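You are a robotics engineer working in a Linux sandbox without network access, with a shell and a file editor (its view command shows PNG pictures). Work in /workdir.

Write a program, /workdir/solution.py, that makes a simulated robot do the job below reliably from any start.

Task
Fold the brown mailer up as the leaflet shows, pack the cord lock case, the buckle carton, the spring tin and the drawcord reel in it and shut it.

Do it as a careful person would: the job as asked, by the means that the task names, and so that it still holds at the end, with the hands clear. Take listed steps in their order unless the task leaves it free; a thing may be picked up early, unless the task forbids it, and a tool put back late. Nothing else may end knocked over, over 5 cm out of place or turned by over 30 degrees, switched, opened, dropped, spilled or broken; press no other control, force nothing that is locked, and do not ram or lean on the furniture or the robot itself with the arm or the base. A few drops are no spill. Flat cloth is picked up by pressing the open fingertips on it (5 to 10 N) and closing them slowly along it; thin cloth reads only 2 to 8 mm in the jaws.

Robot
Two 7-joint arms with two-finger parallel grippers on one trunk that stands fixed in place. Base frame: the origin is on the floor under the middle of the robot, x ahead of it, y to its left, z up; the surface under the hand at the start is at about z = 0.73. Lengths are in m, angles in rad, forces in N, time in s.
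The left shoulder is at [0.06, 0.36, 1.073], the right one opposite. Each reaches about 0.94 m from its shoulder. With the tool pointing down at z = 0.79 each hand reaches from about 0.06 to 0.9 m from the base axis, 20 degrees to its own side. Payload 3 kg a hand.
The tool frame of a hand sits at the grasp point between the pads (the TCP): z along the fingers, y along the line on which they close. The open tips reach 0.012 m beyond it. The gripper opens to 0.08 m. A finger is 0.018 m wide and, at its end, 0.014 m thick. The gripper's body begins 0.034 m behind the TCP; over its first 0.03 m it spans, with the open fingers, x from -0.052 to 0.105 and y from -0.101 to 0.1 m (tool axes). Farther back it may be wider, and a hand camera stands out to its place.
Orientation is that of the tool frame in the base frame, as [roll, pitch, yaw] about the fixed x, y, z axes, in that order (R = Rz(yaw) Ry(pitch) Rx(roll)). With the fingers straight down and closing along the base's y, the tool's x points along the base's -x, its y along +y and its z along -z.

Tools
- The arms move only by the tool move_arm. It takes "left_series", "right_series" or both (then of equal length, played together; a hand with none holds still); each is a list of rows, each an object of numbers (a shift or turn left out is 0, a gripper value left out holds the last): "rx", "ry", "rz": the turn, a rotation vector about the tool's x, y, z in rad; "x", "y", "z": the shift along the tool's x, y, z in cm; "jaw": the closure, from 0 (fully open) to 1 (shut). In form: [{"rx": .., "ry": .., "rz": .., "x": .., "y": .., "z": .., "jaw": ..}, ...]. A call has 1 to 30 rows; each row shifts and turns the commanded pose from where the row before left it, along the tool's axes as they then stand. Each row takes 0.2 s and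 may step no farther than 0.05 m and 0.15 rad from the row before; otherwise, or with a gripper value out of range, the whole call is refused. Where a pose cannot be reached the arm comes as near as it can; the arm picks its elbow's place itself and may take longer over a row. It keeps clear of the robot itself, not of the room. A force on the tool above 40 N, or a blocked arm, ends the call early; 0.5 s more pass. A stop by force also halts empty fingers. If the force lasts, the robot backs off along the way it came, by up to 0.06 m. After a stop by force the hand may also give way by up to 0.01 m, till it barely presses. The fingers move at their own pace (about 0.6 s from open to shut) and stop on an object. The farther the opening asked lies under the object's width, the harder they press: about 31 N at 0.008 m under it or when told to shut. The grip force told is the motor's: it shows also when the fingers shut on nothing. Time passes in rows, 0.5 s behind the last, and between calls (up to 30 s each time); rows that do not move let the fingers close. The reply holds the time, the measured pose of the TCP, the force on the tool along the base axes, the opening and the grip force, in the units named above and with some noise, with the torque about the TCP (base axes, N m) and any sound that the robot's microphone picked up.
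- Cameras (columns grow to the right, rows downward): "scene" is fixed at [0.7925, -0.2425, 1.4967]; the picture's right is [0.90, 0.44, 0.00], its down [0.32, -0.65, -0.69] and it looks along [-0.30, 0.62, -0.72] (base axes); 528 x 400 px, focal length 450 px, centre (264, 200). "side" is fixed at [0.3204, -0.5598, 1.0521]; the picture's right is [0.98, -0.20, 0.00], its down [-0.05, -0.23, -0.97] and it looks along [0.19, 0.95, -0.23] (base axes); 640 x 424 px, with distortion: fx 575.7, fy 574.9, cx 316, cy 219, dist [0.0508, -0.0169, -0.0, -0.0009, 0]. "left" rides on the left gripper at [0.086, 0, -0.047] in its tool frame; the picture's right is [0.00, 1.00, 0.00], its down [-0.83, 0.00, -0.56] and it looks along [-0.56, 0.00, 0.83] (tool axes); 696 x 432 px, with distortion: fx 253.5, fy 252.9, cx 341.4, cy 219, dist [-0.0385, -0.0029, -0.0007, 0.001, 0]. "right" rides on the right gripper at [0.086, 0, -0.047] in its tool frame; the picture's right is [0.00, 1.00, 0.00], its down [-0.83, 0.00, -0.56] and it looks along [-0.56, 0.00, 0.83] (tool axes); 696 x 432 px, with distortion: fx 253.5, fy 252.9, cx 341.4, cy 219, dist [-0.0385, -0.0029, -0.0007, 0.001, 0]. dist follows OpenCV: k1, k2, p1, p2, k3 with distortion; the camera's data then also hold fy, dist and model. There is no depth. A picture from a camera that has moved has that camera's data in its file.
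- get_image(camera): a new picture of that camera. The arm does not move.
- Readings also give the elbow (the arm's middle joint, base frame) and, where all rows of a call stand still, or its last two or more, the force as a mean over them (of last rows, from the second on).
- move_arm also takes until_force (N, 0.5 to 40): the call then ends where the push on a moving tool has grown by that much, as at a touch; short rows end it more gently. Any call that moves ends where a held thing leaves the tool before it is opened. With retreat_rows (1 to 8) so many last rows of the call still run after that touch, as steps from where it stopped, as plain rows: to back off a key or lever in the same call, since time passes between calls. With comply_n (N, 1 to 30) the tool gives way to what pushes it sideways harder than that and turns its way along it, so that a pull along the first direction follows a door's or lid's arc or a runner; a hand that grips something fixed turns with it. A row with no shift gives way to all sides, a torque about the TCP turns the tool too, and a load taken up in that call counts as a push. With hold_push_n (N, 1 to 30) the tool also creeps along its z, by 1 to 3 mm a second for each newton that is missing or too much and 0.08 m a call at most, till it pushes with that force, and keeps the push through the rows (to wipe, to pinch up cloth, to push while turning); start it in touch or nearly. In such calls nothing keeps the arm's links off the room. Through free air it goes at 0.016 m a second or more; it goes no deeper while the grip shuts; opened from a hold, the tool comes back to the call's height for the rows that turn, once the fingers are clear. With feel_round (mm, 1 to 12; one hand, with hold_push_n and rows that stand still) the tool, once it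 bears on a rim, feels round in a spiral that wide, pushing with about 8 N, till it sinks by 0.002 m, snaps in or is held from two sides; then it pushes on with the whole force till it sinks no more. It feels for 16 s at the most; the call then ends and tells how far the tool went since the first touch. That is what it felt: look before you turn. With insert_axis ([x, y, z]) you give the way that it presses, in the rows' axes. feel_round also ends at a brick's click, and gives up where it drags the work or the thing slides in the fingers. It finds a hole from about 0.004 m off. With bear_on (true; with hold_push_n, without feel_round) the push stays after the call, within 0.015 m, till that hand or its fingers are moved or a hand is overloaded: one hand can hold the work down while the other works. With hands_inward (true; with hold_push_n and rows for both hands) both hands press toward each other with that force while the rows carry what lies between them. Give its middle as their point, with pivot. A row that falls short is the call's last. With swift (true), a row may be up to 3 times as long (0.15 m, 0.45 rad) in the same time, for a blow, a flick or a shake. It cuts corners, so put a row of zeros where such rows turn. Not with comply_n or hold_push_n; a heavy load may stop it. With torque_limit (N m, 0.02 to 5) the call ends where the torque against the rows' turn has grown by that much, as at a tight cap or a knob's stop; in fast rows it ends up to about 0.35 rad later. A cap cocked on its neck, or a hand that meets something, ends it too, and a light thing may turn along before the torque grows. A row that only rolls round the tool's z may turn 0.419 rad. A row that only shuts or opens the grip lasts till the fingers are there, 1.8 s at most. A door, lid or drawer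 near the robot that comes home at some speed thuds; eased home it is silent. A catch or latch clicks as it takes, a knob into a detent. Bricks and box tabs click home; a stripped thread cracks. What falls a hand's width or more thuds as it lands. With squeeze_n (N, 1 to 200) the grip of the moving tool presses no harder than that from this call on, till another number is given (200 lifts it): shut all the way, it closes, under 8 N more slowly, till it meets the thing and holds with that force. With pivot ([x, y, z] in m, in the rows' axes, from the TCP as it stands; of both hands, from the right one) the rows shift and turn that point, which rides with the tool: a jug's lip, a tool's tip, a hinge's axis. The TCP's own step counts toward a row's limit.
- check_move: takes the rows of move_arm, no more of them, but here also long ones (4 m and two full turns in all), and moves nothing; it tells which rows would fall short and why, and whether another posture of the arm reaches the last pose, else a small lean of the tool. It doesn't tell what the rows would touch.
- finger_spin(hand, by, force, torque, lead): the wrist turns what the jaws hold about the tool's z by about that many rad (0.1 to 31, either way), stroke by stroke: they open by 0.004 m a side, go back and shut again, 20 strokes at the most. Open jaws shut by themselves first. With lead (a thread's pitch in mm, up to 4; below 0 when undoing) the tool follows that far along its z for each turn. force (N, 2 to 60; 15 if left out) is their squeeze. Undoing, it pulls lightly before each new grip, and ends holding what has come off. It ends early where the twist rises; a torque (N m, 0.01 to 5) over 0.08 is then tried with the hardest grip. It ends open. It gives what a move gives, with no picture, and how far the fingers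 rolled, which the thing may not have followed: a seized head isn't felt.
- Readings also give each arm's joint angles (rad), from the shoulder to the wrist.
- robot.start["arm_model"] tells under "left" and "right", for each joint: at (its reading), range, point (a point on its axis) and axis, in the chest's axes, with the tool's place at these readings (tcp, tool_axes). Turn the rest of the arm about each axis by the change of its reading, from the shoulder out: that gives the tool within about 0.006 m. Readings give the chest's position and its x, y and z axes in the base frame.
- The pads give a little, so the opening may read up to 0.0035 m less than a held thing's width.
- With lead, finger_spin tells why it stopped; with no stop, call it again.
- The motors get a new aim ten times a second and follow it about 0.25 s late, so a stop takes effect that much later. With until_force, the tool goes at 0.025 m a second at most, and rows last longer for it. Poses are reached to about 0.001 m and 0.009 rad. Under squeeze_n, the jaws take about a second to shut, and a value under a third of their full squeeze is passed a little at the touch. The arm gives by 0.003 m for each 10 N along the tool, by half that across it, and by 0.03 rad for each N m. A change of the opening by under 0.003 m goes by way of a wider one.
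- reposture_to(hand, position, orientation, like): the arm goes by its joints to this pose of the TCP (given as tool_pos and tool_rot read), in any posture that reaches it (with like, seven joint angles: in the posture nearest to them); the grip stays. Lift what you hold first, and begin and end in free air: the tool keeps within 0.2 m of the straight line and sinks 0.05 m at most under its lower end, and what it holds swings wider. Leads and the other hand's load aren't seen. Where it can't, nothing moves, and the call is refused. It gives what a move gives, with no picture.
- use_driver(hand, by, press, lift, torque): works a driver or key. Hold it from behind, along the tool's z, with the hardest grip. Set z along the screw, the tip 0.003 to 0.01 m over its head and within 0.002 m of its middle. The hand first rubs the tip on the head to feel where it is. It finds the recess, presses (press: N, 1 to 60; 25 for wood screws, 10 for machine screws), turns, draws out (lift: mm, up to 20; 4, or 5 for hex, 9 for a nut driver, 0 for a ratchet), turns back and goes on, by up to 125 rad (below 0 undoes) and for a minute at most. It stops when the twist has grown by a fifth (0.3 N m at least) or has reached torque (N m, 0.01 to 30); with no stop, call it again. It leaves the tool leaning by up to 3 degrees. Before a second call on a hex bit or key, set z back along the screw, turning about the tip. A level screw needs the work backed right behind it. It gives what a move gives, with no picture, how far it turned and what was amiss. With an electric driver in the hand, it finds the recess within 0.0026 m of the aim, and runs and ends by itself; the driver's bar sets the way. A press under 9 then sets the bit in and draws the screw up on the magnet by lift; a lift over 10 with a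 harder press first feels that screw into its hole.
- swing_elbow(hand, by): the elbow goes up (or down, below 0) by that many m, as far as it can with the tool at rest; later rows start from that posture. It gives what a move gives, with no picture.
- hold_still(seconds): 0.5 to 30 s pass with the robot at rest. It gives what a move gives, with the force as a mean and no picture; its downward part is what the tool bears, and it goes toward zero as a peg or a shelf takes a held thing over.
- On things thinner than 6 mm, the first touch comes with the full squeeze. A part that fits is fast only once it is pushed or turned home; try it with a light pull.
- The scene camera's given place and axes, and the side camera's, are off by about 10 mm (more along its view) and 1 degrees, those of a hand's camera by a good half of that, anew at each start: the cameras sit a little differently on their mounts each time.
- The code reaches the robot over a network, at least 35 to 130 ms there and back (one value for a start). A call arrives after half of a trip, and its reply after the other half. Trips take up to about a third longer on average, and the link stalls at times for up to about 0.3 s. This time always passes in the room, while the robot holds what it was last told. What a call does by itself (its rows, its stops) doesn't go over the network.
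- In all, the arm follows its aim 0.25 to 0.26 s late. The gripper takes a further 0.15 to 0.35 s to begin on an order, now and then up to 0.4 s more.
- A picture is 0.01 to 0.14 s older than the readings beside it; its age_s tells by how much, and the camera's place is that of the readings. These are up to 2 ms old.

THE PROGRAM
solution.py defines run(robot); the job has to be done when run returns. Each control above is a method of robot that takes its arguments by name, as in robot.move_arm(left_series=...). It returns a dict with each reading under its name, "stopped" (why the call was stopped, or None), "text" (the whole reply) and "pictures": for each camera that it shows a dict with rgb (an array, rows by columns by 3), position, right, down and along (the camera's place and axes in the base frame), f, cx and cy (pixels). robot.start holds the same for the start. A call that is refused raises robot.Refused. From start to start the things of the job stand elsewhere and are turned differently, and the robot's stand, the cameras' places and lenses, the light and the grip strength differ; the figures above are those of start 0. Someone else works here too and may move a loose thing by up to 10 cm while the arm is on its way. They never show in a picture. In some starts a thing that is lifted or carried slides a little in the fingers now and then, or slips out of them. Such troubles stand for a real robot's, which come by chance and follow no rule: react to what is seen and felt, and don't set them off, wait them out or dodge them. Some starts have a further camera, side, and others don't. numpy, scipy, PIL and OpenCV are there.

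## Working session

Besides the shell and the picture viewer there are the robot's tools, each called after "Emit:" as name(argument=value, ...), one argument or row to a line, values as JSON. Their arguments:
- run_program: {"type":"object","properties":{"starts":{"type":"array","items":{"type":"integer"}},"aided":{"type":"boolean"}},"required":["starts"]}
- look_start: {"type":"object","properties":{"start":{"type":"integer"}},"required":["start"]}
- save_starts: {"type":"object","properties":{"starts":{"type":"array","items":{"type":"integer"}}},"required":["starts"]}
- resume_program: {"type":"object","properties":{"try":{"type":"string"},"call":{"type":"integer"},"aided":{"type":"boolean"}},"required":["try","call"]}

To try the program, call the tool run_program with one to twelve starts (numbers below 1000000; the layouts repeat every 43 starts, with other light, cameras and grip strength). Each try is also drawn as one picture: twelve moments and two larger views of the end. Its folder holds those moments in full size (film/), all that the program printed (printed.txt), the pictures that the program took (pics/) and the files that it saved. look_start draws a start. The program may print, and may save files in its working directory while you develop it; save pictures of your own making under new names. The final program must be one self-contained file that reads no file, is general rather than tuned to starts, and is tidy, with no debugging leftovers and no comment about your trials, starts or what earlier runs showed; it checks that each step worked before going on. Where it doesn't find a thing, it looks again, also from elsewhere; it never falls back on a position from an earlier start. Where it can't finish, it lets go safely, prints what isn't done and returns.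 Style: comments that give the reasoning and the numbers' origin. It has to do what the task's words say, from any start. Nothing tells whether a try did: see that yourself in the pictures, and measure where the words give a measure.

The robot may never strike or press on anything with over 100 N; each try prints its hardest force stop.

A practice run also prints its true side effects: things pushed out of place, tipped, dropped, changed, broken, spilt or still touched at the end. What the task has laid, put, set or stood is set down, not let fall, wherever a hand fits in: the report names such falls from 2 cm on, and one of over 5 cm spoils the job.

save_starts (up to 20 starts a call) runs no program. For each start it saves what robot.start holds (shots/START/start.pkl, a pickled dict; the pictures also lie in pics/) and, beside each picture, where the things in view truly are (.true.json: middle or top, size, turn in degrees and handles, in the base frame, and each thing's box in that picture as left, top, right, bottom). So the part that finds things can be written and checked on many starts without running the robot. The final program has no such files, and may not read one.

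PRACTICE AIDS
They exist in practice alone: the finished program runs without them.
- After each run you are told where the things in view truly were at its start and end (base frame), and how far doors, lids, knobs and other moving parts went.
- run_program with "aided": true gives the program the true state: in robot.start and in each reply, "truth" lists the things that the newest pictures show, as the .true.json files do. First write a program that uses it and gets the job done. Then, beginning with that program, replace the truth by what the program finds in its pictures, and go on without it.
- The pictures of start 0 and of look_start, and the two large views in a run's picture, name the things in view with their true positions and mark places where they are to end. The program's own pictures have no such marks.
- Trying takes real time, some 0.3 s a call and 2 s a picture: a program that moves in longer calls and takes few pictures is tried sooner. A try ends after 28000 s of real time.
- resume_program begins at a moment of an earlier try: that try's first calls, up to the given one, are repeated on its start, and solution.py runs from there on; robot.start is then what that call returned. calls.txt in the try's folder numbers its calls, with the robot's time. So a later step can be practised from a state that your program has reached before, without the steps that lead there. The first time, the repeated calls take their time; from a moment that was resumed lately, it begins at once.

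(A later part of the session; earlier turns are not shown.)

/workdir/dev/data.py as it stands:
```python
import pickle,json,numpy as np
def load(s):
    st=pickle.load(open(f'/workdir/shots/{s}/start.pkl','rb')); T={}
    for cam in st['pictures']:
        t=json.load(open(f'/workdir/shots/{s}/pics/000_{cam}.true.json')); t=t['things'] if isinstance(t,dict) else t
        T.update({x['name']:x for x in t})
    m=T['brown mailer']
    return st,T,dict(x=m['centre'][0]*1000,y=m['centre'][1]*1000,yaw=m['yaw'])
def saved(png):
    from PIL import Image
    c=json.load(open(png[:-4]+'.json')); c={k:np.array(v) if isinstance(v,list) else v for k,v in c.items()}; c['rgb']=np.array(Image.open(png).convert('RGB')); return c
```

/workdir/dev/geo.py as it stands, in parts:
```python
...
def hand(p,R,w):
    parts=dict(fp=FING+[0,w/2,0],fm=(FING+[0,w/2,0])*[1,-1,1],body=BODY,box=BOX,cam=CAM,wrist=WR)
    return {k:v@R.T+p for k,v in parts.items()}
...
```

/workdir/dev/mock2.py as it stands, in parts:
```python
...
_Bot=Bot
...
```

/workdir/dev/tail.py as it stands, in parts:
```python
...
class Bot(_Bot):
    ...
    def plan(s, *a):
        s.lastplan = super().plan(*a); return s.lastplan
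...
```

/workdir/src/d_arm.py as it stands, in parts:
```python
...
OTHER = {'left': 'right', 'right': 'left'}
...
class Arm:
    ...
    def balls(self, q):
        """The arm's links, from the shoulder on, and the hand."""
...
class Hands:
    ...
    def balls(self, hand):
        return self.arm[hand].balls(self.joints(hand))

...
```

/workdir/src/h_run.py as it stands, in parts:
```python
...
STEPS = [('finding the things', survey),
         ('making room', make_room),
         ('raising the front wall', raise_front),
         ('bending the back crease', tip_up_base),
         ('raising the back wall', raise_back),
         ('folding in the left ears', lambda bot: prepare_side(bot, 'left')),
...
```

```bash
cd /workdir; cat src/f_items.py
```

```text
# ---------------------------------------------------------------- handling the items
# The left hand does this, since the items lie on its side. A grasp is given in the item's
# frame (x along its length) as the tool's axes and the width that the jaws will read.

GRASP_HEIGHT = 11 + TIP  # the fingertips reach halfway down an item
CARRY_HEIGHT = 45 + TIP  # it is carried 12 mm above the others, so that it has not far to fall


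def grasp_pose(item, grasp, height):
    """A leaning hand aims its fingertips at the item, not its TCP."""
    R = rot(Z, item['yaw']) @ grasp[0]
    return vec(item['x'] - 18 * R[0, 2], item['y'] - 18 * R[1, 2], TABLE + height), R


def at_item(bot, item, grasp, height):
    """The waypoint, in the left hand's frame of work, that has this grasp over the item."""
    return bot.to_frame('left', grasp_pose(item, grasp, height))


def reach_of(name):
    length, width, _ = ITEMS[name]
    return length / 2 if is_round(name) else np.hypot(length, width) / 2


def outline_of(name, item):
    length, width, _ = ITEMS[name]
    angles = np.arange(0, 360, 15)
    ring = np.column_stack([cos(angles), sin(angles), 0 * angles])
    ring = ring if is_round(name) else ring / np.abs(ring).max(1, keepdims=True)
    return (ring * vec(length, width, 0) / 2) @ rot(Z, item['yaw']).T + vec(item['x'], item['y'], TABLE + 20)


def grasp_margin(bot, name, grasp):
    """How much room the hand has at this grasp: from the wall, the leaflet, the mailer, the other items
    and the end of its reach (the wrist, 215 mm behind the TCP, gets 790 mm from the shoulder)."""
    p, R = grasp_pose(bot.items[name], grasp, GRASP_HEIGHT)
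    body = some(hand_balls(p[None], R[None]), 0, FINGERS)
    around = np.vstack([outline_of(other, place) for other, place in bot.items.items() if other != name]
                       + [in_room(EDGE_POINTS, bot.state)])
    margin = min(bot.room.clearance(body)[0], gap(body, (around, vec(0)))[0],
                 765 - np.hypot(*(p - 215 * R[:, 2] - bot.arm['left'].points[0])[:2]))
    x, y, _ = np.abs((around - p) @ upright(R)).T
    # The fingers stand 8 mm off the item and are 13.5 mm thick; 5 mm from them is as good as 10 from a wall.
    return min(margin, 5 + np.maximum(x - 9, y - grasp[1] / 2 - 21.5).min())


def plain_grasps(name):
    """Upright, across the length: the way the item goes into the mailer."""
    return [(down(rot(Z, turn) @ Y), ITEMS[name][0]) for turn in range(0, 360, 30 if is_round(name) else 180)]


def awkward_grasps(name):
    """Also across the width, askew (the jaws turn the item straight) and leaning."""
    length, width, _ = ITEMS[name]
    turns = range(0, 360, 15) if is_round(name) else [t + d for t in range(0, 360, 90) for d in (0, -15, 15)]
    return [(rot(Z, turn) @ lean(Y, tilt) @ down(Y), length if abs(cos(turn)) > 0.7 else width)
            for turn in turns for tilt in (0, -15, 15, -30, 28)]


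def pick(bot, name, grasps, onward):
    """Takes the item with the grasp that suits both it and the way onward(grasp); returns that grasp."""
    def way(grasp):
        item = bot.items[name]
        clear = {**item, 'x': min(item['x'], 740), 'y': min(item['y'], bot.room.wall - 130)}  # where the hand can turn
        return [at_item(bot, place, grasp, z) for place, z in
                ((clear, 150), (item, 130), (item, GRASP_HEIGHT), (item, CARRY_HEIGHT), (clear, CARRY_HEIGHT))] + onward(grasp)

    def effort(grasp):
        return max(0, 15 - grasp_margin(bot, name, grasp)) + 4 * np.linalg.norm(grasp[0][:2, 2])

    bot.release('left')
    for _ in range(3):
        grasp = min(sorted(grasps, key=effort)[:6], key=lambda grasp: effort(grasp) + bot.plan('left', way(grasp))[1])
        bot.clear_for('left', way(grasp))
        bot.swing('left', way(grasp))
        bot.go('left', [(*w, min(80, grasp[1] + 16)) for w in way(grasp)[:2]])
        # A last look from close by, since someone may have moved it.
        was = bot.items[name]
        if not bot.spot(name, [bot.shot('left')], (was['x'] - 110, was['x'] + 110, was['y'] - 110, was['y'] + 110)):
            del bot.items[name]
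            raise Trouble(f'the {name} is no longer there')
        item = bot.items[name]
        item['yaw'] = was['yaw'] + wrap(2 * (item['yaw'] - was['yaw'])) / 2
        if near(was, item, 15, 15):
            break
    else:
        raise Trouble(f'the {name} does not stay put')
    above, low, *lifted = way(grasp)[1:5]
    bot.go('left', [above, moved(low, z=30)])
    bot.go('left', [low], step=8, again=0)
    bot.grip('left', 0)
    if abs(bot.width('left') - grasp[1]) > 6:
        raise Trouble(f'the {name} is not in the jaws')
    bot.go('left', lifted, step=18)
    return grasp


def still_held(bot, name, grasp):
    if abs(bot.width('left') - grasp[1]) > 6:
        raise Trouble(f'the {name} has slipped out')


def swept_by_blank(bot):
    """Level points that the blank passes over on its way to the place of work."""
    if bot.state.get('back', 0) > 40:
        return in_room(EDGE_POINTS, bot.state)[:, :2]
    places = carry_places(bot.state, bot.first_place) + carry_places(bot.first_place, bot.place)
    points = [in_room(EDGE_POINTS, place)[::6, :2] for place in places]
    # The camera of the hand that holds the lid down comes low beside it, and so do the fingers that raise the left flap.
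    return np.vstack(points + [vec(bot.first_place['x'] + 165, bot.first_place['y'] + 190)]
                     + [vec(bot.place['x'] + x, bot.place['y'] + y) for x in (-50, -28, -6) for y in (230, 262)])


def badly_placed(bot, name, swept):
    item = bot.items[name]
    return (np.hypot(*(swept - (item['x'], item['y'])).T).min() < reach_of(name) + 8
            or max(grasp_margin(bot, name, grasp) for grasp in plain_grasps(name)) < 8)


def free_spot(bot, name, swept):
    """A place with room all round, where the item can lie with its length ahead."""
    def worth(spot):
        others = [distance(spot, item) for other, item in bot.items.items() if other != name]
        clear = np.hypot(*(swept - (spot['x'], spot['y'])).T).min()
        return min(others + [115, 2 * clear]) - 0.03 * distance(spot, bot.items[name])

    room = bot.room
    return max(({'x': x, 'y': y, 'yaw': 0} for x in np.arange(max(room.edge + 50, 380), 760, 15)
                for y in np.arange(bot.place['y'] + 200, room.wall - 124, 15)
                if x < room.foot(y + vec(-50, 0, 50)).min() - 100), key=worth)


def shift_item(bot, name, swept):
    """Sets the item down in a free place."""
    spot = free_spot(bot, name, swept)

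    def onward(grasp):
        item = bot.items[name]
        ahead = np.degrees(np.arctan2(grasp[0][1, 1], grasp[0][0, 1]))
        askew = wrap(4 * ahead) / 4
        yaw = item['yaw'] + wrap(2 * (-(ahead if is_round(name) else askew) - item['yaw'])) / 2
        return [at_item(bot, {**spot, 'yaw': yaw}, grasp, z) for z in (CARRY_HEIGHT, GRASP_HEIGHT + 1)]

    bot.set_frame('left', ROOM)
    grasp = pick(bot, name, awkward_grasps(name), onward)
    way = onward(grasp)
    bot.go('left', way[:-1], step=35)
    bot.go('left', way[-1:], step=9, again=0)
    still_held(bot, name, grasp)
    bot.grip('left', min(80, grasp[1] + 14))
    bot.rise('left')
    bot.items[name] = spot


def find_missing(bot, names):
    for name in names:
        if name not in bot.items:
            bot.search(name)


def make_room(bot):
    """Moves the items that lie where the blank is to go, or where they are hard to grasp."""
    find_missing(bot, ITEMS)
    swept = swept_by_blank(bot)
    for name in ITEMS:
        if badly_placed(bot, name, swept):
            shift_item(bot, name, swept)


# Two rows, seen from the front wall, filled from the right. The upright lid keeps the hand from the back row,
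# so an item for it is set down in the middle and pushed. name: where it is set down, up to which x and y the floor
# is still bare, and the fingers' x, y and opening as they push it.
PACKING = {'spring tin': ((33, -4), (78, 48), [(33, -38, 14), (33, -32, 14), (47, -3, 14)]),
           'cord lock case': ((-22, -6), (22, 48), [(-22, -41, 20), (-22, -3, 20)]),
           'buckle carton': ((23, -23), (78, -1), [(-26, -23, 0), (-5, -23, 0)]),
           'drawcord reel': ((-33, -23), (0, -1), [])}


def fingers(x, y, z, opening=None):
    """Upright in the mailer, closing along its length; z is the fingertips' height."""
    return vec(x, y, z + TIP), down(-Y), opening


def put_in(bot, name, x, y):
    def onward(grasp):
        # Round the lid's left wing, then over the wall (61 mm) in front of the lid.
        p, R = at_item(bot, bot.items[name], grasp, CARRY_HEIGHT)
        return [(vec(-270, np.clip(p[1], -60, 120), p[2]), R), fingers(-270, -22, 45), fingers(-160, -22, 45),
                fingers(-160, -22, 85), fingers(x, -22, 85), fingers(x, y, 66), fingers(x, y, 30), fingers(x, y, 18)]

    bring(bot, bot.place)
    find_missing(bot, [name])
    if max(grasp_margin(bot, name, grasp) for grasp in plain_grasps(name)) < 3:
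        shift_item(bot, name, swept_by_blank(bot))
    bot.set_frame('left', bot.state)
    grasp = pick(bot, name, plain_grasps(name), onward)
    way = onward(grasp)
    del bot.items[name]
    bot.go('left', way[:-2], step=35)
    # The hand's body clears the walls by 3 mm with the fingertips at 18; the item is then 4 mm above the base.
    bot.go('left', way[-2:], step=9, again=0)
    still_held(bot, name, grasp)
    bot.grip('left', grasp[1] + 6)
    bot.packed.append(name)


def fallen_in(shot, state, bare):
    """The x, y and yaw in the mailer of whatever hides the part of its floor that should be bare, or None."""
    xs, ys = np.arange(-78, bare[0]), np.arange(-46, bare[1])
    grid = np.stack(np.broadcast_arrays(xs[:, None], ys, 24), 2) @ rot(Z, state['yaw']).T + vec(state['x'], state['y'], TABLE)
    patch = np.uint8(sample(shot.brown, shot.pixels(grid)) < 0.5)
    for operation, size in ((cv2.MORPH_CLOSE, 11), (cv2.MORPH_OPEN, 15)):
        patch = cv2.morphologyEx(patch, operation, np.ones((size, size)), borderValue=0)
    if patch.sum() < 450:  # a third of the smallest item's top
        return None
    (column, row), _, angle = cv2.minAreaRect(cv2.findNonZero(patch))
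    return xs[0] + row, ys[0] + column, wrap(-4 * angle) / 4


def draw_into_place(bot, name):
    """If the item has slipped out over the mailer, it may lie in the next one's way or lean on a wall. The
    fingertips bear on its top and draw it to where it belongs; another look tells whether it has followed."""
    goal, bare, _ = PACKING[name]
    for attempt in range(3):
        bot.approach('left', [fingers(-20, -30, bot.high)])
        lying = fallen_in(bot.shot('left'), bot.state, bare)
        if lying is None:
            return
        x, y, yaw = lying
        # The hand's body has to keep off the lid, which lets it turn by 20 degrees.
        yaw = 0 if is_round(name) else np.clip(yaw, -20, 20)
        if attempt and np.hypot(x - goal[0], y - goal[1]) < 7 and abs(yaw) < 8:
            break
        x, y, top = np.clip(x, -62, 62), np.clip(y, -40, -4), 2 * HALF_CARD + ITEMS[name][2]
        way = [(vec(x, y, z + TIP), rot(Z, yaw) @ down(-Y), 6) for z in (90, 50, top)]
        bot.go('left', way[:2])
        bot.go('left', way[2:], step=5, again=0)
        bot.press('left', 6)
        z = bot.pose('left')[0][2] - TIP
        bot.go('left', [fingers(*goal, z), fingers(*goal, z + 6), fingers(goal[0], -22, 90)], step=7, again=0)
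    bot.packed.append(name)


def pack(bot, name):
    (x, y), _, pushes = PACKING[name]
    if name not in bot.items and name not in bot.packed:
        draw_into_place(bot, name)
    if name not in bot.packed:
        put_in(bot, name, x, y)
    elif pushes:
        bot.approach('left', [fingers(x, -22, 90)])
    else:
        return
    # The fingertips pass over the item at 32 and push it at 18.
    way = [fingers(x, y, 32)]
    if pushes:
        way += [fingers(*pushes[0][:2], 32, pushes[0][2])] * 3 + [fingers(*p[:2], 18, p[2]) for p in pushes]
    bot.go('left', way, step=12)
    p, R = bot.pose('left')
    bot.go('left', [(p + vec(0, -3, 15), R), (vec(p[0], -22, 90), R), (vec(p[0], -30, bot.high), R)])
    bot.look(['left'])
```

```bash
cd /workdir; sed -n '400,730p' src/g_fold.py
```

```text
# ---------------------------------------------------------------- rolling the side walls in

def straddle(pad, z, opening, y=-12):
    """The jaws across the side wall, the inner pad at x = pad and the fingertips at z."""
    return vec(pad + opening / 2, y, z + TIP), down(-Y), opening


def corner_grip(x, y, z, opening, turn, tilt=0, roll=0):
    """The jaws aslant across the front corner, given by the outer finger's pad."""
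    out, along = rot(Z, -turn) @ X, rot(Z, -turn) @ Y
    return touching(vec(x, y, z), lean(out, tilt) @ lean(-along, roll) @ down(-along), (0, -opening / 2, TIP), opening)


def flap_upright(bot, hand):
    """Waypoints from beside the resting flap till it stands nearly upright, with the hand turning meanwhile."""
    # The ears press the flap down as their walls are set upright. At 14 degrees the fingertips graze the table.
    angle = bot.state[f'{hand} outer wall']
    angle = 14 if angle < 36 else min(angle - 13, 50)
    # While the hand is low it leans little, so that its camera passes over what stands beside the work.
    ramp = [flap_ramp(a, np.interp(a, [14, 35, 48], [12, 25, 35])) for a in np.linspace(angle, 60, 5)]
    return [moved(ramp[0], 25, 0, 40), moved(ramp[0], 25)] + ramp + [flap_peg(135, 91, 35, 30, -25)]


def wall_angles(hand, *angles):
    return dict(zip((f'{hand} outer wall', f'{hand} wall top', f'{hand} inner wall'), angles))


def is_curled(bot, hand):
    """Whether the flap has been rolled before and has sprung back."""
    return wrap(bot.state.get(f'{hand} wall top', 0) + bot.state.get(f'{hand} inner wall', 0) - 90) > -20


def push_curled(bot, hand, y):
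    """The outer finger pushes a curled flap upright; the inner one then comes over its end and presses it down."""
    def grips(*places):
        return on_side(SIDE[hand], [corner_grip(x, y, z, opening, 0, tilt) for x, z, opening, tilt in places])

    # The hand tips outward meanwhile, or the inner finger would meet the flap's end and unroll it.
    upright = grips((156, 90, 80, 0), (156, 30, 80, 0), (128, 40, 80, 10), (110, 47, 80, 24), (97, 50, 80, 35))
    over = grips(*[(96, 50, 56, 35)] * 4, (96, 49, 54, 18), (97, 46, 50, 0), (97, 35, 50, 0))
    bot.approach(hand, upright + over)
    bot.go(hand, upright[1:], step=10)
    bot.go(hand, over, step=5, turn=0.06)


def set_front(bot, hand, angle, tilt):
    """Pinches the front wall, if it is not held yet, and presses it down at this angle."""
    if bot.holding.get(hand) != 'front wall':
        way = [front_grip(bot.state['front'], 0, opening, up, 68, tilt) for opening, up in ((50, 100), (None, 50))]
        pinch(bot, hand, on_side(SIDE[hand], way), 'front wall')
    bot.go(hand, on_side(SIDE[hand], [front_grip(angle, -3.5, x=68, tilt=tilt)] * 2), step=2)
    bot.expect({'front': min(angle, 89)})


def seat_wall(bot, hand, y):
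    """Closes the jaws on the doubled wall and presses its top down with the palm till both tabs click home."""
    def both_pads(z, opening, x=90):
        return straddle(x - opening / 2, z, opening, y)

    def go(way, **options):
        bot.go(hand, on_side(SIDE[hand], way), **options)

    bot.clicks, bot.holding[hand] = 0, 'side wall'
    go([straddle(*p, y) for p in ((52, 33, 45), (57, 28, 40), (62, 24, 35), (67, 22, 30), (72, 22, 24), (78, 22, 18))], step=4)
    go([both_pads(20, 14, 88)] * 2, step=6)
    # The wall is three cards thick, 9.4 mm, or up to 20 while its tabs stand on the base. A hard grip would pry its top up.
    bot.grip(hand, 0, squeeze=10)
    if bot.width(hand) > 26:
        raise Trouble(f'the {hand} inner wall is jammed')
    if bot.width(hand) < 6:
        bot.expect(wall_angles(hand, 18, 30, 0))
        raise Trouble(f'the {hand} flap has slipped past the finger')
    if bot.holding[OTHER[hand]] == 'lid':
        # The front ear props the wall's top up unless the front wall is upright. The back ear is now
        # clamped in the doubled wall, so the other hand is free to change over.
        bot.expect({**wall_angles(hand, 90, 85, 95), 'front': 83, 'back': 87, 'lid': 3})
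        try:
            set_front(bot, OTHER[hand], 90, 27)
        except (Trouble, bot.robot.Refused):
            bot.release(OTHER[hand])
            set_front(bot, OTHER[hand], 90, 21)
    # The tabs slip into their slots only while the wall is held loosely.
    for light in (9, 7, 4):
        bot.grip(hand, light)
        go([both_pads(12, light)], step=3)
        go([both_pads(9, light)] * 2, step=3)
        go([both_pads(9, 14)] * 3)
        go([straddle(70, 9, 30, y)] * 2 + [straddle(70, 25, 30, y)])
        if bot.clicks >= 2:
            break
        go([both_pads(20, 14, 88)] * 2, step=6)
        bot.grip(hand, 0)
    bot.park(OTHER[hand])
    bot.release(hand)
    bot.rise(hand)
    # Where clicks were missed, the look has to tell.
    if bot.clicks < 2:
        bot.check(hand, wall_angles(hand, (90, 80, 100), (86, 60, 120), (94, 60, 130)))
    bot.settle({**wall_angles(hand, 90, 88, 92), f'{hand} front ear': 90, f'{hand} back ear': 90})
    bot.look([hand])


def roll_wall(bot, hand, fold, y):
    """Lets fold() put the flap over the ears, then seats it. Let go of too soon, a flap springs back curled."""
    try:
        if is_curled(bot, hand):
            push_curled(bot, hand, y)
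        else:
            fold(bot)
        seat_wall(bot, hand, y)
    except Trouble:
        if is_curled(bot, hand):
            bot.expect({**wall_angles(hand, 42, 52, 62), **({'front': 68, 'back': 70} if hand == 'right' else {})})
        raise


def fold_right_flap(bot):
    """The ears fit under the wall's top only if the front and back walls stand upright. The left hand sets the
    back wall so; the right catches the front wall with its outer finger while the inner one folds the flap over."""
    up = flap_upright(bot, 'right') + [flap_peg(*p) for p in ((128, 93, 35, 60, -25), (120, 94, 32, 90, -28),
                                                              (107, 95, 26, 110, -30), (95, 96, 18, 125, -34))]
    catch = [corner_grip(120, -78, 76, 56, 55, 20, 4)] + [
        corner_grip(*p, 66, 70, 23, 12) for p in ((110, -90, 68), (100, -92, 58), (92, -90, 49), (92, -74, 49), (92, -54.5, 49))]
    fold = [corner_grip(*p) for p in ((93, -54, 48, 64, 60, 18, 12), (94, -53.5, 47, 60, 50, 11, 12), (95, -52.5, 43, 56, 43, 4, 8))]
    square = [corner_grip(*p) for p in ((97, -53, 42, 54, 25), (98, -50, 42, 52, 10), (98, -40, 40, 50, 0), (97, -22, 35, 50, 0))]
    bot.approach('right', up + catch + fold + square)
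    bot.go('right', up[1:] + catch[:2], step=11)
    bot.go('left', [lid_grip('left', 92, -6, bend=-1)], step=8)
    bot.go('right', catch[2:], step=8)
    bot.expect(wall_angles('right', 90, 90, 30))
    bot.go('right', fold, step=5, turn=0.08)
    bot.go('right', square, step=6, turn=0.1)


def fold_left_flap(bot):
    """The outer finger pushes the flap over, the inner one draws its end down inside."""
    up = flap_upright(bot, 'left') + [flap_peg(*p) for p in ((128, 93, 35, 60, -20), (120, 94, 32, 90, -12),
                                                             (107, 95, 26, 90, -12), (95, 96, 18, 90, -12))]
    over = [straddle(*p) for p in ((90, 98, 50), (72, 88, 50), (60, 76, 50), (50, 63, 55))]
    inside = [straddle(*p) for p in ((48, 50, 55), (47, 44, 50), (47, 35, 50))]
    bot.approach('left', on_side(-1, up + over + inside))
    # Till the flap is up, the front wall is drawn outward: upright, its ear would dig into the flap and jam it.
    set_front(bot, 'right', 84, 25)
    bot.go('left', on_side(-1, up[1:]), step=12)
    set_front(bot, 'right', 90, 25)
    bot.expect(wall_angles('left', 90, 90, 30))
    bot.go('left', on_side(-1, over), step=8)
    bot.go('left', on_side(-1, inside), step=5)


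def roll_right(bot):
    if 'right inner wall' not in bot.settled:
        hold_lid(bot, 'left')
        roll_wall(bot, 'right', fold_right_flap, -22)


def roll_left(bot):
    """The right wall now keeps the back wall up."""
    if 'left inner wall' not in bot.settled:
        bot.release('left')
        bring(bot, bot.place)
        set_front(bot, 'right', 90, 25)
        roll_wall(bot, 'left', fold_left_flap, -12)
    bot.settle({'front': 89, 'base': 0})


# ---------------------------------------------------------------- shutting the lid

def sideways(tilt=75):
    return lean(X, tilt) @ down(-X)


def hold_ledge(bot, hand):
    """Lays both fingers on a side wall's top (61 mm high) and presses with about 20 N. They spread as wide as
    that side's wing allows, so that the mailer cannot swivel."""
    y, opening = (-1, 76) if f'{hand} wing' in bot.settled else (-17, 50)

    def ledge(z):
        return touching(vec(91, y, 61 + z), sideways(79), (-9, 0, TIP), opening)

    if bot.holding.get(hand) == 'ledge':
        return
    way = on_side(SIDE[hand], [moved(ledge(30), 50), ledge(12), ledge(0), ledge(-8)])
    bot.approach(hand, way)
    bot.holding[hand] = 'ledge'
    bot.go(hand, way[1:3], step=25)
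    bot.go(hand, way[3:] * 2, step=3)


def bend_tuck(bot):
    """The left hand pinches the tuck and turns it about its crease, while the lid gives way backward."""
    def grip(lid, tuck, out=0, opening=None):
        R, Q = lean(X, 55) @ down(-X), rot(X, lid + tuck)
        return vec(0, 55.5, 59.5) + rot(X, lid) @ Z * 107.6 + Q @ (vec(62, 0, 35) - out * R[:, 2]), Q @ R, opening

    if bot.state.get('tuck', 0) > 30:
        return
    bring(bot, bot.place)
    hold_ledge(bot, 'right')
    start = bot.state['back'] + bot.state['lid'] - 90, bot.state.get('tuck', 0)
    bent, rest = (-12, 100), (-1, 50)
    pinch(bot, 'left', on_side(-1, [grip(*start, 50, 50), grip(*start), grip(*bent), grip(*rest, 60)]), 'tuck')
    bot.go('left', on_side(-1, [grip(*angles) for angles in
                                [*np.linspace(start, bent, 12), *[bent] * 4, *np.linspace(bent, rest, 7)]]))
    bot.grip('left', 24)
    bot.go('left', on_side(-1, [grip(*rest, 60)]))
    del bot.holding['left']
    bot.rise('left')
    bot.expect({'lid': 4})
    bot.check('left', {'tuck': (46, 30, 70)})


def bend_wing(bot, hand):
    """A finger pushes the wing round from behind; the jaws then squeeze it flat on the lid, so that it rests at 93."""
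    def push(angle):
        opening, reach = np.interp(angle, [30, 70, 90, 135], [10, 40, 40, 28]), np.interp(angle, [60, 90, 135], [40, 27, 32])
        # The front finger pushes first, with its outer face; from 90 degrees on it pulls with its pad.
        spot = (9, -opening / 2 - np.interp(angle, [70, 90], [13.5, 0]), TIP)
        return touching(vec(82, 55.5, 120) + rot(Z, -angle) @ vec(reach, HALF_CARD, 0), sideways(), spot, opening)

    def go(way, **options):
        bot.go(hand, on_side(SIDE[hand], way), **options)

    if bot.state.get(f'{hand} wing', 0) > 84:
        return
    bring(bot, bot.place)
    hold_ledge(bot, OTHER[hand])
    behind = moved(push(-12), y=22)
    bot.approach(hand, on_side(SIDE[hand], [moved(behind, 40), behind, push(50), push(135)]))
    go([behind])
    go([push(a) for a in range(0, 91, 10)], step=8)
    go([push(a) for a in range(99, 136, 9)], step=6)
    (x, _, z), R, _ = moved(push(135), -3)
    go([(vec(x, 51, z), R, 18), (vec(x, 53, z), R, 10)])
    go([(vec(x, 54, z), R, 3)] * 6)
    go([(vec(x, 45, z), R, 50)] * 3 + [(vec(x + 90, 45, z), R, 50)])
    bot.rise(hand)
    bot.check(hand, {f'{hand} wing': (95, 84, 180)})
    bot.settle({f'{hand} wing': 95})


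def lid_slope(bot):
    return 180 - bot.state['back'] - bot.state['lid']


def on_tuck(x, slope, tuck, face):
    """The point 30 mm from the tuck's crease, on its outer (1) or inner (-1) face."""
    return vec(x, 55.5, 59.5) + rot(X, -slope) @ (-107.6 * Y + rot(X, tuck) @ vec(0, -30, face * HALF_CARD))


def lift_lid(bot):
    """Pushes the lid up again by the tuck's inside."""
    under = [touching(on_tuck(68, slope, bot.state['tuck'], -1), sideways(), (9, 13.5, TIP), 0)
             for slope in np.linspace(lid_slope(bot), 92, 9)]
    way = [moved(under[0], 40, 0, -8), moved(under[0], z=-8), *under[1:], moved(under[-1], 45)]
    bot.approach('right', way)
    bot.go('right', way[1:], step=12)
    bot.rise('right')
    bot.check('right', {'lid': (25, -10, 42), 'tuck': (40, 10, 75)})


def tip_lid(bot):
    """Pushes the lid down from behind, so that it rests leaning forward."""
    def on_lid(slope):
        point = vec(68, 55.5, 59.5) + rot(X, -slope) @ vec(0, -90, HALF_CARD)
        return touching(point, sideways(), (-9, -13.5, TIP), 0)

    bot.approach('right', [moved(on_lid(98), 60), on_lid(98), on_lid(30)])
    bot.go('right', [on_lid(98)])
    bot.go('right', [on_lid(a) for a in range(90, 29, -5)], step=10)
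    bot.go('right', [on_lid(a) for a in range(40, 71, 10)] + [moved(on_lid(70), 40, 0, 30)])
    bot.expect({'lid': 27})


def over_lid(y, z):
    """The upright, open hand, given by its rear pad."""
    return touching(vec(0, y, z), down(X), (0, -25, TIP), 50)


def tuck_in(bot):
    """The open jaws stand like a roof over the lid's front edge: the front finger bends the tuck in, then the
    rear one presses the lid down till the tuck is behind the front wall."""
    def roof(slope, tuck, tilt, opening):
        # The back wall gives way by 3 mm.
        return touching(on_tuck(0, slope, tuck, 1) + 3 * Y, lean(-Y, tilt) @ down(X), (0, opening / 2, TIP), opening)

    # The rear finger keeps well off the lid at first: it would catch in the tuck's crease.
    low = max(lid_slope(bot) - 12, 35)
    bend = [roof(*r) for r in np.linspace((lid_slope(bot), bot.state['tuck'], 0, 60), (low, 110, 0, 56), 7)]
    # Opened by 42 mm and tipped by 45 degrees less the lid's slope, the jaws have both fingertips on the card.
    # Bent to 112 degrees, the tuck's end passes 12 mm behind the front wall.
    lower = [roof(slope, 112, 45 - slope, 42) for slope in np.linspace(low, 20, 7)]
    bot.approach('right', [moved(bend[0], z=30)] + bend + lower)
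    bot.go('right', bend + lower, step=4, turn=0.06)
    # The creases alone push back with 3 N at the most.
    if bot.force('right')[2] > 10:
        bot.expect({'lid': 35, 'tuck': 55})
        raise Trouble('the tuck has landed on the front wall')
    # The rear finger keeps the lid down while the front one rises clear of the front wall.
    _, y, z = lower[-1][0] + lower[-1][1] @ vec(0, -21, TIP)
    bot.go('right', [over_lid(y, z - 3), over_lid(y - 5, 68)], step=4, turn=0.06)


def shut_lid(bot):
    """The left hand holds the mailer down while the right one shuts it."""
    if bot.state['lid'] < 18:
        bring(bot, bot.place)
    hold_ledge(bot, 'left')
    bot.release('right')
    # After a miss the lid rests so low that the tuck, as it is bent in, would meet the front wall's outside.
    if 20 < lid_slope(bot) < 48:
        lift_lid(bot)
    if bot.state['lid'] < 18:
        tip_lid(bot)
    if lid_slope(bot) > 20:
        tuck_in(bot)
    else:
        bot.approach('right', [over_lid(-30, 110), over_lid(-30, 60)])
    bot.go('right', [over_lid(-30, 59.5)] * 2, step=4)
    bot.wait(2)
    bot.rise('right')
    bot.release('left')
    bot.rise('left')
    bot.expect({'lid': 180 - bot.state['back'], 'tuck': 90})
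    bot.look_from_both_sides()
    if abs(lid_slope(bot)) > 10:
        raise Trouble('the lid has not stayed shut')
```

```bash
cd /workdir; cat dev/mock2.py; cat dev/allm.sh; cat dev/build.sh; cat dev/x_drag.py | head -40; nproc
```

```text
"""kinematics-only check of src/ over the layouts: mock2.py [-v] starts..."""
import sys,glob,time,os
os.environ['OMP_NUM_THREADS']=os.environ['OPENBLAS_NUM_THREADS']='1'
from data import *
exec(compile(''.join(open(f).read() for f in sorted(glob.glob('/workdir/src/[a-z]_*.py'))),'/workdir/solution.py','exec'))
cv2.setNumThreads(1)
np.set_printoptions(precision=1,suppress=True,linewidth=200)
VERB='-v' in sys.argv
class Mock:
    class Refused(Exception): pass
    def __init__(s,n):
        s.st,s.T,s.m=load(n); st=s.st; s.arm={h:Arm(st['arm_model'][h],st['chest position'],st['chest axes']) for h in OTHER}
        s.q={h:np.array([st[h+'_joint angles']]) for h in OTHER}; s.w={h:.08 for h in OTHER}; s.t=0; s.cmd={h:[x[0] for x in s.arm[h].forward(s.q[h])[:2]] for h in OTHER}
        s.start=dict(st,**s.reply()); s.reset(); s.bot=None
    def reset(s): s.near={}; s.g=s.c=999; s.cost=0; s.slack=9; s.jump=0; s.swung=0; s.ring=(999,)
    def reply(s):
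        r=dict(stopped=None,text='click click',clock=s.t)
        for h,a in s.arm.items():
            p,R,_,_=a.forward(s.q[h]); r.update({h+'_tool_pos':p[0]/1000,h+'_tool_rot':Rotation.from_matrix(R[0]).as_euler('xyz'),h+'_ft_force':[0,0,30*(getattr(s,'step',0)<16)],h+'_width':s.w[h],h+'_joint angles':s.q[h][0]})
        return r
    def check(s):
        B={h:s.arm[h].balls(s.q[h]) for h in OTHER}; g=gap(B['left'],B['right'])[0]; c=min(s.bot.room.clearance(some(b,0,-3))[0] for b in B.values())
        if os.environ.get('SL') and getattr(s,'step',0)==int(os.environ['SL']):
            for h,a in s.arm.items():
                sl=np.minimum(s.q[h]-a.low,a.high-s.q[h])[0]; f=sys._getframe(1)
                while f.f_code.co_name in('go','grip','shift','together','move_arm','reposture_to','approach'): f=f.f_back
                if sl.min()<.03: print('   slack',h,sl.argmin(),f.f_code.co_name,f.f_back.f_code.co_name,f.f_lineno,s.q[h][0])
        s.g=min(s.g,g); s.c=min(s.c,c); s.slack=min(s.slack,*[np.minimum(s.q[h]-a.low,a.high-s.q[h]).min() for h,a in s.arm.items()])
        b=B['right']; d=b[0][0]-vec(s.bot.room.edge+175,s.bot.room.wall-815,TABLE+40); d=np.hypot(np.maximum(0,np.hypot(d[:,0],d[:,1])-50),np.maximum(0,d[:,2]))-b[1]; d[-2:]=999
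        if d.min()<s.ring[0]:
            f=sys._getframe(1)
            while f.f_code.co_name in('go','grip','shift','rise','together','move_arm','reposture_to','swing','approach'): f=f.f_back
            s.ring=(round(d.min()),int(d.argmin())-17,f.f_code.co_name)
        if os.environ.get('LOW') and s.bot.place:
            f=sys._getframe(1)
            while f.f_code.co_name in('go','grip','shift','rise','together','move_arm','reposture_to','swing','approach','pinch'): f=f.f_back
            for h in OTHER:
                p,R,_,_=s.arm[h].forward(s.q[h]); p=p[0]; R=R[0]; w=s.w[h]*500
                P=np.array([(x,sd*(w+y),z) for x in(-9,9) for sd in(-1,1) for y,z in((0,12),(13.5,12),(17,-10),(25,-30))])@R.T+p; r_=np.zeros(len(P))
                P=np.vstack([P,HAND[:-3,:3]@R.T+p]); r_=np.r_[r_,HAND[:-3,3]]; k=P[:,2]-r_<TABLE+(25 if os.environ['LOW']=='1' else 45)
                pl=s.bot.first_place if s.step<5 else s.bot.place
                for q_,rr in zip(P[k],r_[k]):
                    d=q_[:2]-(pl['x'],pl['y'])
                    if (d[1]+rr>150 if os.environ['LOW']=='1' else d[1]-rr<-215): s.low.setdefault((s.step,f.f_code.co_name,h[0],int(rr)),[]).append(d)
        if VERB and min(g,c)<12:
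            f=sys._getframe(1)
            while f.f_code.co_name in('go','grip','shift','rise','together','move_arm','reposture_to','swing','approach'): f=f.f_back
            key=(f.f_code.co_name,f.f_lineno,'arm' if g<c else 'room'); b=B['left']; wl=s.bot.room.wall-b[0][0,:,1]-b[1]
            D=np.linalg.norm(B['left'][0][0][:,None]-B['right'][0][0],axis=2)-b[1][:,None]-b[1]
            if min(g,c)<s.near.get(key,(12,))[0]: s.near[key]=(round(min(g,c)),tuple(map(int,np.unravel_index(D.argmin(),D.shape))) if g<c else ('wall',int(wl.argmin()),round(wl.min())),s.q['left'][0],s.q['right'][0])
    def move_arm(s,left_series=None,right_series=None,**kw):
        S={h:x for h,x in(('left',left_series),('right',right_series)) if x}
        for i in range(max(map(len,S.values()))):
            for h,x in S.items():
                row=x[i]; p,R=s.cmd[h]; d=np.array([row.get(c,0) for c in'xyz'])*10; rv=[row.get('r'+c,0) for c in'xyz']
                assert np.linalg.norm(d)<=50 and np.linalg.norm(rv)<=.15
                s.cmd[h]=p+R@d,R@Rotation.from_rotvec(rv).as_matrix(); q,_=s.arm[h].solve(s.q[h],*s.cmd[h],10); s.jump=max(s.jump,np.abs(q-s.q[h]).max()); s.q[h]=q
                if 'jaw' in row: s.w[h]=.08*(1-row['jaw'])
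            s.t+=.2; s.check()
        s.t+=.6; return s.reply()
    def reposture_to(s,hand,position,orientation,like):
        s.cmd[hand]=np.array(position)*1000,Rotation.from_euler('xyz',orientation).as_matrix(); q0=s.q[hand]; q1,_=s.arm[hand].solve(np.array([like]),*s.cmd[hand],10)
        for u in np.linspace(0,1,12): s.q[hand]=q0+(q1-q0)*u; s.check()
        s.t+=3; s.cost=max(s.cost,s.bot.lastcost); return s.reply()
    def swing_elbow(s,hand,by):
        a=s.arm[hand]; s.swung+=1; h=lambda q:a.forward(q)[2][0,3,2]; h0=h(s.q[hand])
        for _ in range(60):
            c=[a.solve(s.q[hand]+d*vec(.02,0,-.02,0,0,0,0),*s.cmd[hand],10)[0] for d in(1,-1)]; q=max(c,key=h)
            if h(q)<=h(s.q[hand]) or h(q)>h0+by*1000: break
            s.q[hand]=q
        return s.reply()
    def hold_still(s,seconds): s.t+=seconds; return s.reply()
_Bot=Bot
class Bot(_Bot):
    def plan(s,*a): r=super().plan(*a); s.lastcost=r[1]; return r
    def swing(s,hand,way,leave_room=None):
        if VERB:
            s.rise(hand); others=s.balls(OTHER[hand]); q,c=_Bot.plan(s,hand,way,others,leave_room)
            if c>9 and q is not None:
                a=s.arm[hand]; b=a.balls(q); f=sys._getframe(1)
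                while f.f_code.co_name in('approach','pinch'): f=f.f_back
                D=np.linalg.norm(b[0][:,:,None]-others[0][0],axis=3)-b[1][:,None]-others[1]; sl=np.minimum(q-a.low,a.high-q)
                print('      swing',f.f_code.co_name,hand,f'{c:.0f} n{len(q)} slack {sl.min():.2f}@',*np.unravel_index(sl.argmin(),sl.shape),f'q6 {np.abs(q[:,5]).min():.2f} jump {np.abs(np.diff(q,axis=0)).max():.2f} own {a.own_clearance(b).min():.0f}@{a.own_clearance(b).argmin()} room {s.room.clearance(b).min():.0f}@{s.room.clearance(b).argmin()} gap {D.min():.0f}@',*np.unravel_index(D.argmin(),D.shape),q[0],q[len(q)//2])
        super().swing(hand,way,leave_room)
    def shot(s,hand,picture=None): return super().shot(hand,s.robot.st['pictures'][hand]) if s.robot.t==0 else s.first[hand]
    def look(s,hands,doubt=None):
        for h in hands: s.set_frame(h,s.state)
    def spot(s,name,shots,area):
        if name not in s.items: t=s.robot.T[name]; s.items[name]=dict(x=t['centre'][0]*1000,y=t['centre'][1]*1000,yaw=0 if is_round(name) else t['yaw'])
        return True
    def width(s,hand):
        f=sys._getframe(1); return f.f_locals['grasp'][1] if 'grasp' in f.f_locals else 9.4 if f.f_code.co_name=='seat_wall' else super().width(hand)
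still_pinched=lambda *a:None
_shift=shift_item
def shift_item(bot,name,swept): bot.shifts+=name[0]; return _shift(bot,name,swept)
if os.environ.get('X'): exec(open(os.environ['X']).read())
for n in [int(a) for a in sys.argv[1:] if a!='-v']:
    r=Mock(n); bot=r.bot=Bot(r); bot.first={h:bot.shot(h) for h in OTHER}; bot.shifts=''; r.low={}
    find_blank=lambda shots:r.m; fine_fit=lambda *a:(r.m,1); o=''; t0=time.time()
    for i,(name,step) in enumerate(STEPS[:int(os.environ.get('LAST',99))+1]):
        (i==8 and bot.expect({'left outer wall':30})); r.reset(); r.step=i; t=r.t; c=time.time()
        if os.environ.get('FROM') and i==int(os.environ['FROM'].split(':')[1]):
            import pickle; m=pickle.load(open(f"/workdir/runs/{os.environ['FROM'].split(':')[0]}/log.pkl",'rb'))['marks'][i]; bot.room.__dict__=m['room']
            for k in('state','items','place','first_place','high'): setattr(bot,k,m[k])
            print(bot.state)
        if os.environ.get('CURL') and i in(7,8): bot.expect(wall_angles('right' if i==7 else 'left',42,52,62))
        if os.environ.get('CURL') and i==16: bot.expect({'lid':55,'back':88})
        try: step(bot)
        except Trouble as e:
            o+=f' !!{i} {e}'
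            if VERB: print(bot.items,bot.room.wall,bot.room.edge); import traceback; print([(f.name,f.lineno) for f in traceback.extract_tb(e.__traceback__)],r.q)
            break
        for k,v in r.near.items(): print('     ',k,v)
        if VERB: print(i,name,f'sim {r.t-t:.0f} cpu {time.time()-c:.1f} cost {r.cost:.1f} gap {r.g:.0f} room {r.c:.0f} slack {r.slack:.2f} jump {r.jump:.2f}')
        bad=(f'c{r.cost:.0f}'*int(r.cost>10)+f'g{r.g:.0f}'*int(r.g<12)+f'r{r.c:.0f}'*int(r.c<5 and i>0)+f's{r.slack:.2f}'*int(r.slack<.03)+f'j{r.jump:.1f}'*int(r.jump>.6)+f'E{r.swung}'*int(r.swung>0)+f'RING{r.ring}'*int(r.ring[0]<-4))
        if bad: o+=f' {i}:{bad}'
    bot.place=bot.place or ROOM; bot.first_place=bot.first_place or ROOM; print(n,f"X{bot.first_place['x']:.0f}/{bot.place['x']:.0f} Y{bot.place['y']:.0f} sim {r.t:.0f} cpu {time.time()-t0:.0f} [{bot.shifts}]",getattr(bot,'info',''),o,flush=True)
    for k,v in r.low.items():
        if k[1] not in('pick','shift_item','put_in'): v=np.array(v); print('    ',k,v.min(0).round(),v.max(0).round())
#!/bin/bash
cd /workdir/dev; S=${1:-1}; (python3 mock2.py $(seq 0 $((2*S)) 42) > /tmp/ma.txt 2>&1 &  python3 mock2.py $(seq $S $((2*S)) 42) > /tmp/mb.txt 2>&1; wait); cat /tmp/ma.txt /tmp/mb.txt | sort -n
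#!/bin/bash
# [SLOW="{'expr':(chunk,[cams])}"] build.sh final | LAST AID ATTEMPTS [run step]
cd /workdir
if [ "$1" = final ]; then cat src/[a-z]_*.py > solution.py; else
python3 - "$@" <<'P'
import sys,glob,os,pickle
a=sys.argv[1:]; t=open('dev/tail.py').read()
for k,v in dict(LAST=a[0],AID=a[1],ATTEMPTS=a[2],RESUME=repr((a[3],int(a[4]))) if len(a)>3 else 'None',SLOW=os.environ.get('SLOW','{}'),EXTRA=open(os.environ['EXTRA']).read() if 'EXTRA' in os.environ else '').items(): t=t.replace(f'__{k}__',v)
open('solution.py','w').write(''.join(open(f).read() for f in sorted(glob.glob('src/[a-z]_*.py')))+t)
if len(a)>3:
    L=pickle.load(open(f'runs/{a[3]}/log.pkl','rb')); n=len(open(f'runs/{a[3]}/calls.txt').read().strip().split('\n'))
    last=int([l for l in open(f'runs/{a[3]}/dbg.txt') if '=== end' in l][-1].split(']')[0][1:]); n=int(open(f'runs/{a[3]}/calls.txt').read().strip().split('\n')[-1].split()[0])
    print('resume at call',n-last+L['marks'][int(a[4])]['n'])
P
fi
python3 -m py_compile solution.py
def drag_test(bot):
    for press, opening, y, moves in ((12, 70, 0, ((0, -60, 0), (60, 0, 0), (0, 0, 25))), (10, 80, 60, ((0, 60, 0), (-60, 0, 0), (0, 0, -25))), (14, 80, 85, ((0, -60, 0), (0, 0, 25), (0, 0, -25)))):
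        way = [(vec(0, y, z), down(-Y), opening) for z in (50, 22, press - 2)]
        bot.approach('right', way); bot.holding['right'] = 'base'
        bot.go('right', way[1:2], step=15); bot.go('right', way[2:] * 2, step=3)
        for dx, dy, turn in moves:
            p, R = bot.pose('right')
            bot.go('right', [(p + vec(dx, dy, 0), rot(Z, turn) @ R)], step=12, turn=0.06)
        bot.release('right'); bot.rise('right'); bot.expect({k: v for k, v in bot.robot.true().items() if k in 'x y yaw'})
STEPS[1] = ('drag', drag_test)
2
```

```bash
cd /workdir/dev; cat > x_c2.py <<'E'
_rf=raise_front
def raise_front(bot):
    s=bot.state; rec=[]; sw=bot.swing
    def swing(hand,way,lr=None):
        sw(hand,way,lr); q,c=_Bot.plan(bot,hand,way,bot.balls(OTHER[hand]),lr); rec.append(f"{hand[0]}{c:.0f}/q6 {np.abs(q[:,5]).min():.2f}")
    bot.swing=swing
    bot.info=f"x{s['x']:.0f} y{s['y']:.0f} yaw{s['yaw']:.0f} edge {bot.room.edge:.0f}"
    _rf(bot); bot.info+=' '+' '.join(rec[:2]); bot.swing=sw
STEPS[2]=('front',raise_front)
E
time LAST=2 X=x_c2.py ./allm.sh | sed -E 's/ sim [0-9]+ cpu [0-9]+//'
```

```text
0 X420/490 Y124 [c] x448 y131 yaw-64 edge 300 l1/q6 0.69 r8/q6 0.00 
1 X420/490 Y84 [c] x407 y123 yaw-76 edge 314 l1/q6 0.64 r5/q6 0.54 
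2 X420/505 Y36 [sd] x510 y26 yaw-126 edge 370 l1/q6 0.76 r2/q6 0.30  0:c16
3 X420/490 Y188 [cb] x573 y222 yaw127 edge 304 r1/q6 0.29 l0/q6 0.37 
4 X420/490 Y34 [b] x500 y119 yaw-157 edge 340 r1/q6 0.48 l8/q6 0.27  1:c10
5 X379/490 Y134 [sd] x419 y108 yaw-68 edge 322 r3/q6 1.05 l5/q6 0.19  1:c11
6 X407/490 Y136 [b] x447 y231 yaw-178 edge 254 r1/q6 0.28 l2/q6 0.21 
7 X397/490 Y124 [cb] x448 y136 yaw-129 edge 286 l4/q6 0.64 r5/q6 0.34  1:c13
8 X420/490 Y78 [] x416 y180 yaw-114 edge 306 l35/q6 0.51 r39/q6 0.29  2:c39g-3
9 X420/490 Y82 [] x499 y141 yaw-46 edge 300 l0/q6 0.71 r6/q6 0.06 
10 X389/490 Y32 [] x393 y119 yaw-79 edge 250 l1/q6 0.63 r5/q6 0.28 
11 X420/490 Y26 [d] x592 y103 yaw160 edge 348 l0/q6 1.75 r1/q6 0.33 
12 X395/490 Y142 [] x372 y156 yaw-92 edge 262 l2/q6 0.64 r4/q6 0.27 
13 X420/490 Y24 [] x483 y67 yaw-59 edge 346 l0/q6 0.68 r8/q6 0.01 
14 X417/490 Y30 [b] x445 y42 yaw-105 edge 306 l3/q6 0.74 r3/q6 0.42  0:c12
15 X429/529 Y78 [bd] x559 y171 yaw37 edge 394 l5/q6 0.09 r0/q6 0.89 
16 X403/490 Y30 [] x457 y111 yaw151 edge 282 r3/q6 0.15 l0/q6 0.34 
17 X420/501 Y28 [b] x532 y79 yaw-78 edge 366 l1/q6 0.74 r6/q6 0.45 
18 X401/490 Y24 [sb] x334 y74 yaw-91 edge 246 l2/q6 0.63 r2/q6 0.34  1:c11r1
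19 X420/490 Y132 [cb] x561 y145 yaw-144 edge 348 r0/q6 0.88 l7/q6 0.03 
20 X403/490 Y128 [s] x464 y171 yaw-118 edge 248 l9/q6 0.66 r9/q6 0.73  1:c27s0.01j0.7 2:c11g8
21 X420/490 Y82 [] x497 y201 yaw-149 edge 310 r0/q6 0.66 l8/q6 0.14 
22 X420/490 Y40 [] x480 y83 yaw-106 edge 340 l3/q6 0.80 r3/q6 0.43 
23 X443/543 Y82 [] x490 y133 yaw-97 edge 408 l3/q6 0.72 r2/q6 0.40 
24 X377/490 Y34 [c] x426 y24 yaw-117 edge 290 l3/q6 0.79 r4/q6 0.41  0:c15s0.00
25 X420/490 Y132 [b] x576 y192 yaw-145 edge 346 r0/q6 1.00 l7/q6 0.01 
26 X420/490 Y30 [] x431 y149 yaw-72 edge 300 l1/q6 0.64 r5/q6 0.50 
27 X353/488 Y84 [bd] x461 y128 yaw-147 edge 262 r1/q6 0.50 l16/q6 0.04  1:c11 2:c16
28 X420/490 Y36 [] x497 y129 yaw-98 edge 350 l3/q6 0.74 r2/q6 0.40 
29 X420/490 Y26 [sd] x566 y79 yaw-153 edge 348 r1/q6 0.63 l7/q6 0.46  0:c12 1:c12
30 X349/484 Y82 [s] x456 y84 yaw-53 edge 250 l0/q6 0.61 r9/q6 0.06 
31 X420/490 Y86 [s] x478 y167 yaw-109 edge 350 l3/q6 0.79 r2/q6 0.34 
32 X420/490 Y32 [] x492 y31 yaw-87 edge 342 l2/q6 0.74 r6/q6 0.50  0:c11
33 X420/490 Y128 [s] x571 y129 yaw-99 edge 352 l4/q6 0.90 r7/q6 0.32 
34 X429/529 Y84 [b] x552 y150 yaw-81 edge 394 l2/q6 0.78 r0/q6 0.32 
35 X420/490 Y40 [cb] x527 y53 yaw-159 edge 306 r1/q6 0.44 l7/q6 0.34  0:c16
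36 X420/493 Y20 [] x588 y97 yaw-178 edge 358 r0/q6 0.46 l0/q6 0.39  0:c10
37 X420/491 Y132 [] x550 y130 yaw-69 edge 356 l1/q6 0.73 r5/q6 0.51 
38 X420/490 Y82 [d] x539 y151 yaw162 edge 348 r1/q6 0.28 l0/q6 0.42 
39 X403/490 Y124 [b] x427 y137 yaw-32 edge 270 l0/q6 0.55 r7/q6 0.08 
40 X420/490 Y28 [b] x438 y76 yaw142 edge 306 r5/q6 0.05 l0/q6 0.37  0:c11
41 X389/490 Y84 [] x464 y125 yaw144 edge 244 r3/q6 0.15 l0/q6 0.38 
42 X413/490 Y32 [sd] x490 y55 yaw-160 edge 252 r1/q6 0.35 l9/q6 0.31  0:c16
real	1m54.260s
user	3m27.116s
sys	0m7.618s
```

```bash
cd /workdir; grep -l "drag_test" runs/*/dbg.txt; for f in $(grep -l "drag_test" runs/*/dbg.txt | head -1); do grep -E "drag_test|LOOK" $f | sed -E 's/ q \[.*//; s/ +/ /g' | cut -c1-140; done; grep -l "leant on" runs/*/dbg.txt | while read f; do awk -v f=$f '/===/{step=$3} /leant on/{match($0,/the [a-z ]+ leant on something, up to [0-9]+/); print f, step, substr($0,RSTART,RLENGTH)}' $f; done | sed 's#runs/##; s#/dbg.txt##; s/leant on something, up to//' | awk '$1>"055"'
```

```text
runs/055_start8/dbg.txt
[14] LOOK 0.00 err(1.1,0.5) -0.3 
[16] LOOK r 0.98 err(0.4,0.6) -0.3 
[18] drag_test:2037 r [ 0 0 22] e [ 0.5 -0.5 -0.8] F [0.2 0.3 1.1] w 70.2 | M(-0,-1,1) y0 t0
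[19] drag_test:2037 r [ 0 0 10] e [-0.9 -0.5 5.2] F [ 3.1 -0.9 9.5] w 70.8 | M(-0,-1,1) y0 t0
[22] drag_test:2040 r [ 0 -60 10] e [-1.2 2.4 5.1] F [ 1.6 3. 10. ] w 70.0 | M(-2,-23,1) y0 t0
[23] drag_test:2040 r [ 60 -60 10] e [-2.6 0.4 5.3] F [ 0.6 -3.1 14.1] w 70.0 | M(12,-26,1) y1 t0
[24] drag_test:2040 r [ 60 -60 10] e [-1.3 -0.6 5.2] F [-1.5 -1.8 10. ] w 69.5 | M(9,-29,1) y6 t0
[26] drag_test:2041 r [ 60 -60 200] e [ 0.9 1. -0.3] F [ 0. -0.8 -1. ] w 79.5 | M(9,-28,2) y6 t0
[28] LOOK r 1.00 err(-0.1,0.8) -0.1 
[30] drag_test:2037 r [ 0 60 22] e [-0.1 -0.3 -0.1] F [-0.3 -0.2 -0.4] w 79.5 | M(0,-1,2) y0 t0
[31] drag_test:2037 r [ 0 60 8] e [-0.5 0.3 7.1] F [ 4.7 -0.7 18.3] w 80.2 | M(0,-1,2) y0 t0
[34] drag_test:2040 r [ -3 111 15] e [0. 0. 0.] F [-0.1 -0.7 0.4] w 79.7 | M(-2,21,1) y0 t0
062_start12 12 the left forearm  4
062_start12 16 the right wrist  17
062_start12 16 the right wrist  27
062_start12 16 the right wrist  30
062_start12 16 the right wrist  30
062_start5 16 the right wrist  18
062_start5 16 the right wrist  11
062_start5 16 the right wrist  51
062_start5 16 the right wrist  13
062_start5 16 the right wrist  18
062_start5 16 the right wrist  9
064_start24 10 the left forearm  8
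066_start57 2 the left forearm  28
066_start57 2 the left forearm  6
072_start108 2 the left forearm  23
072_start108 2 the left forearm  13
074_start121 9 the left forearm  34
074_start121 9 the left wrist  28
074_start121 9 the left wrist  9
075_start113 2 the left forearm  50
075_start113 2 the left forearm  21
075_start113 2 the left forearm  7
075_start134 2 the right forearm  75
075_start134 2 the right forearm  6
```

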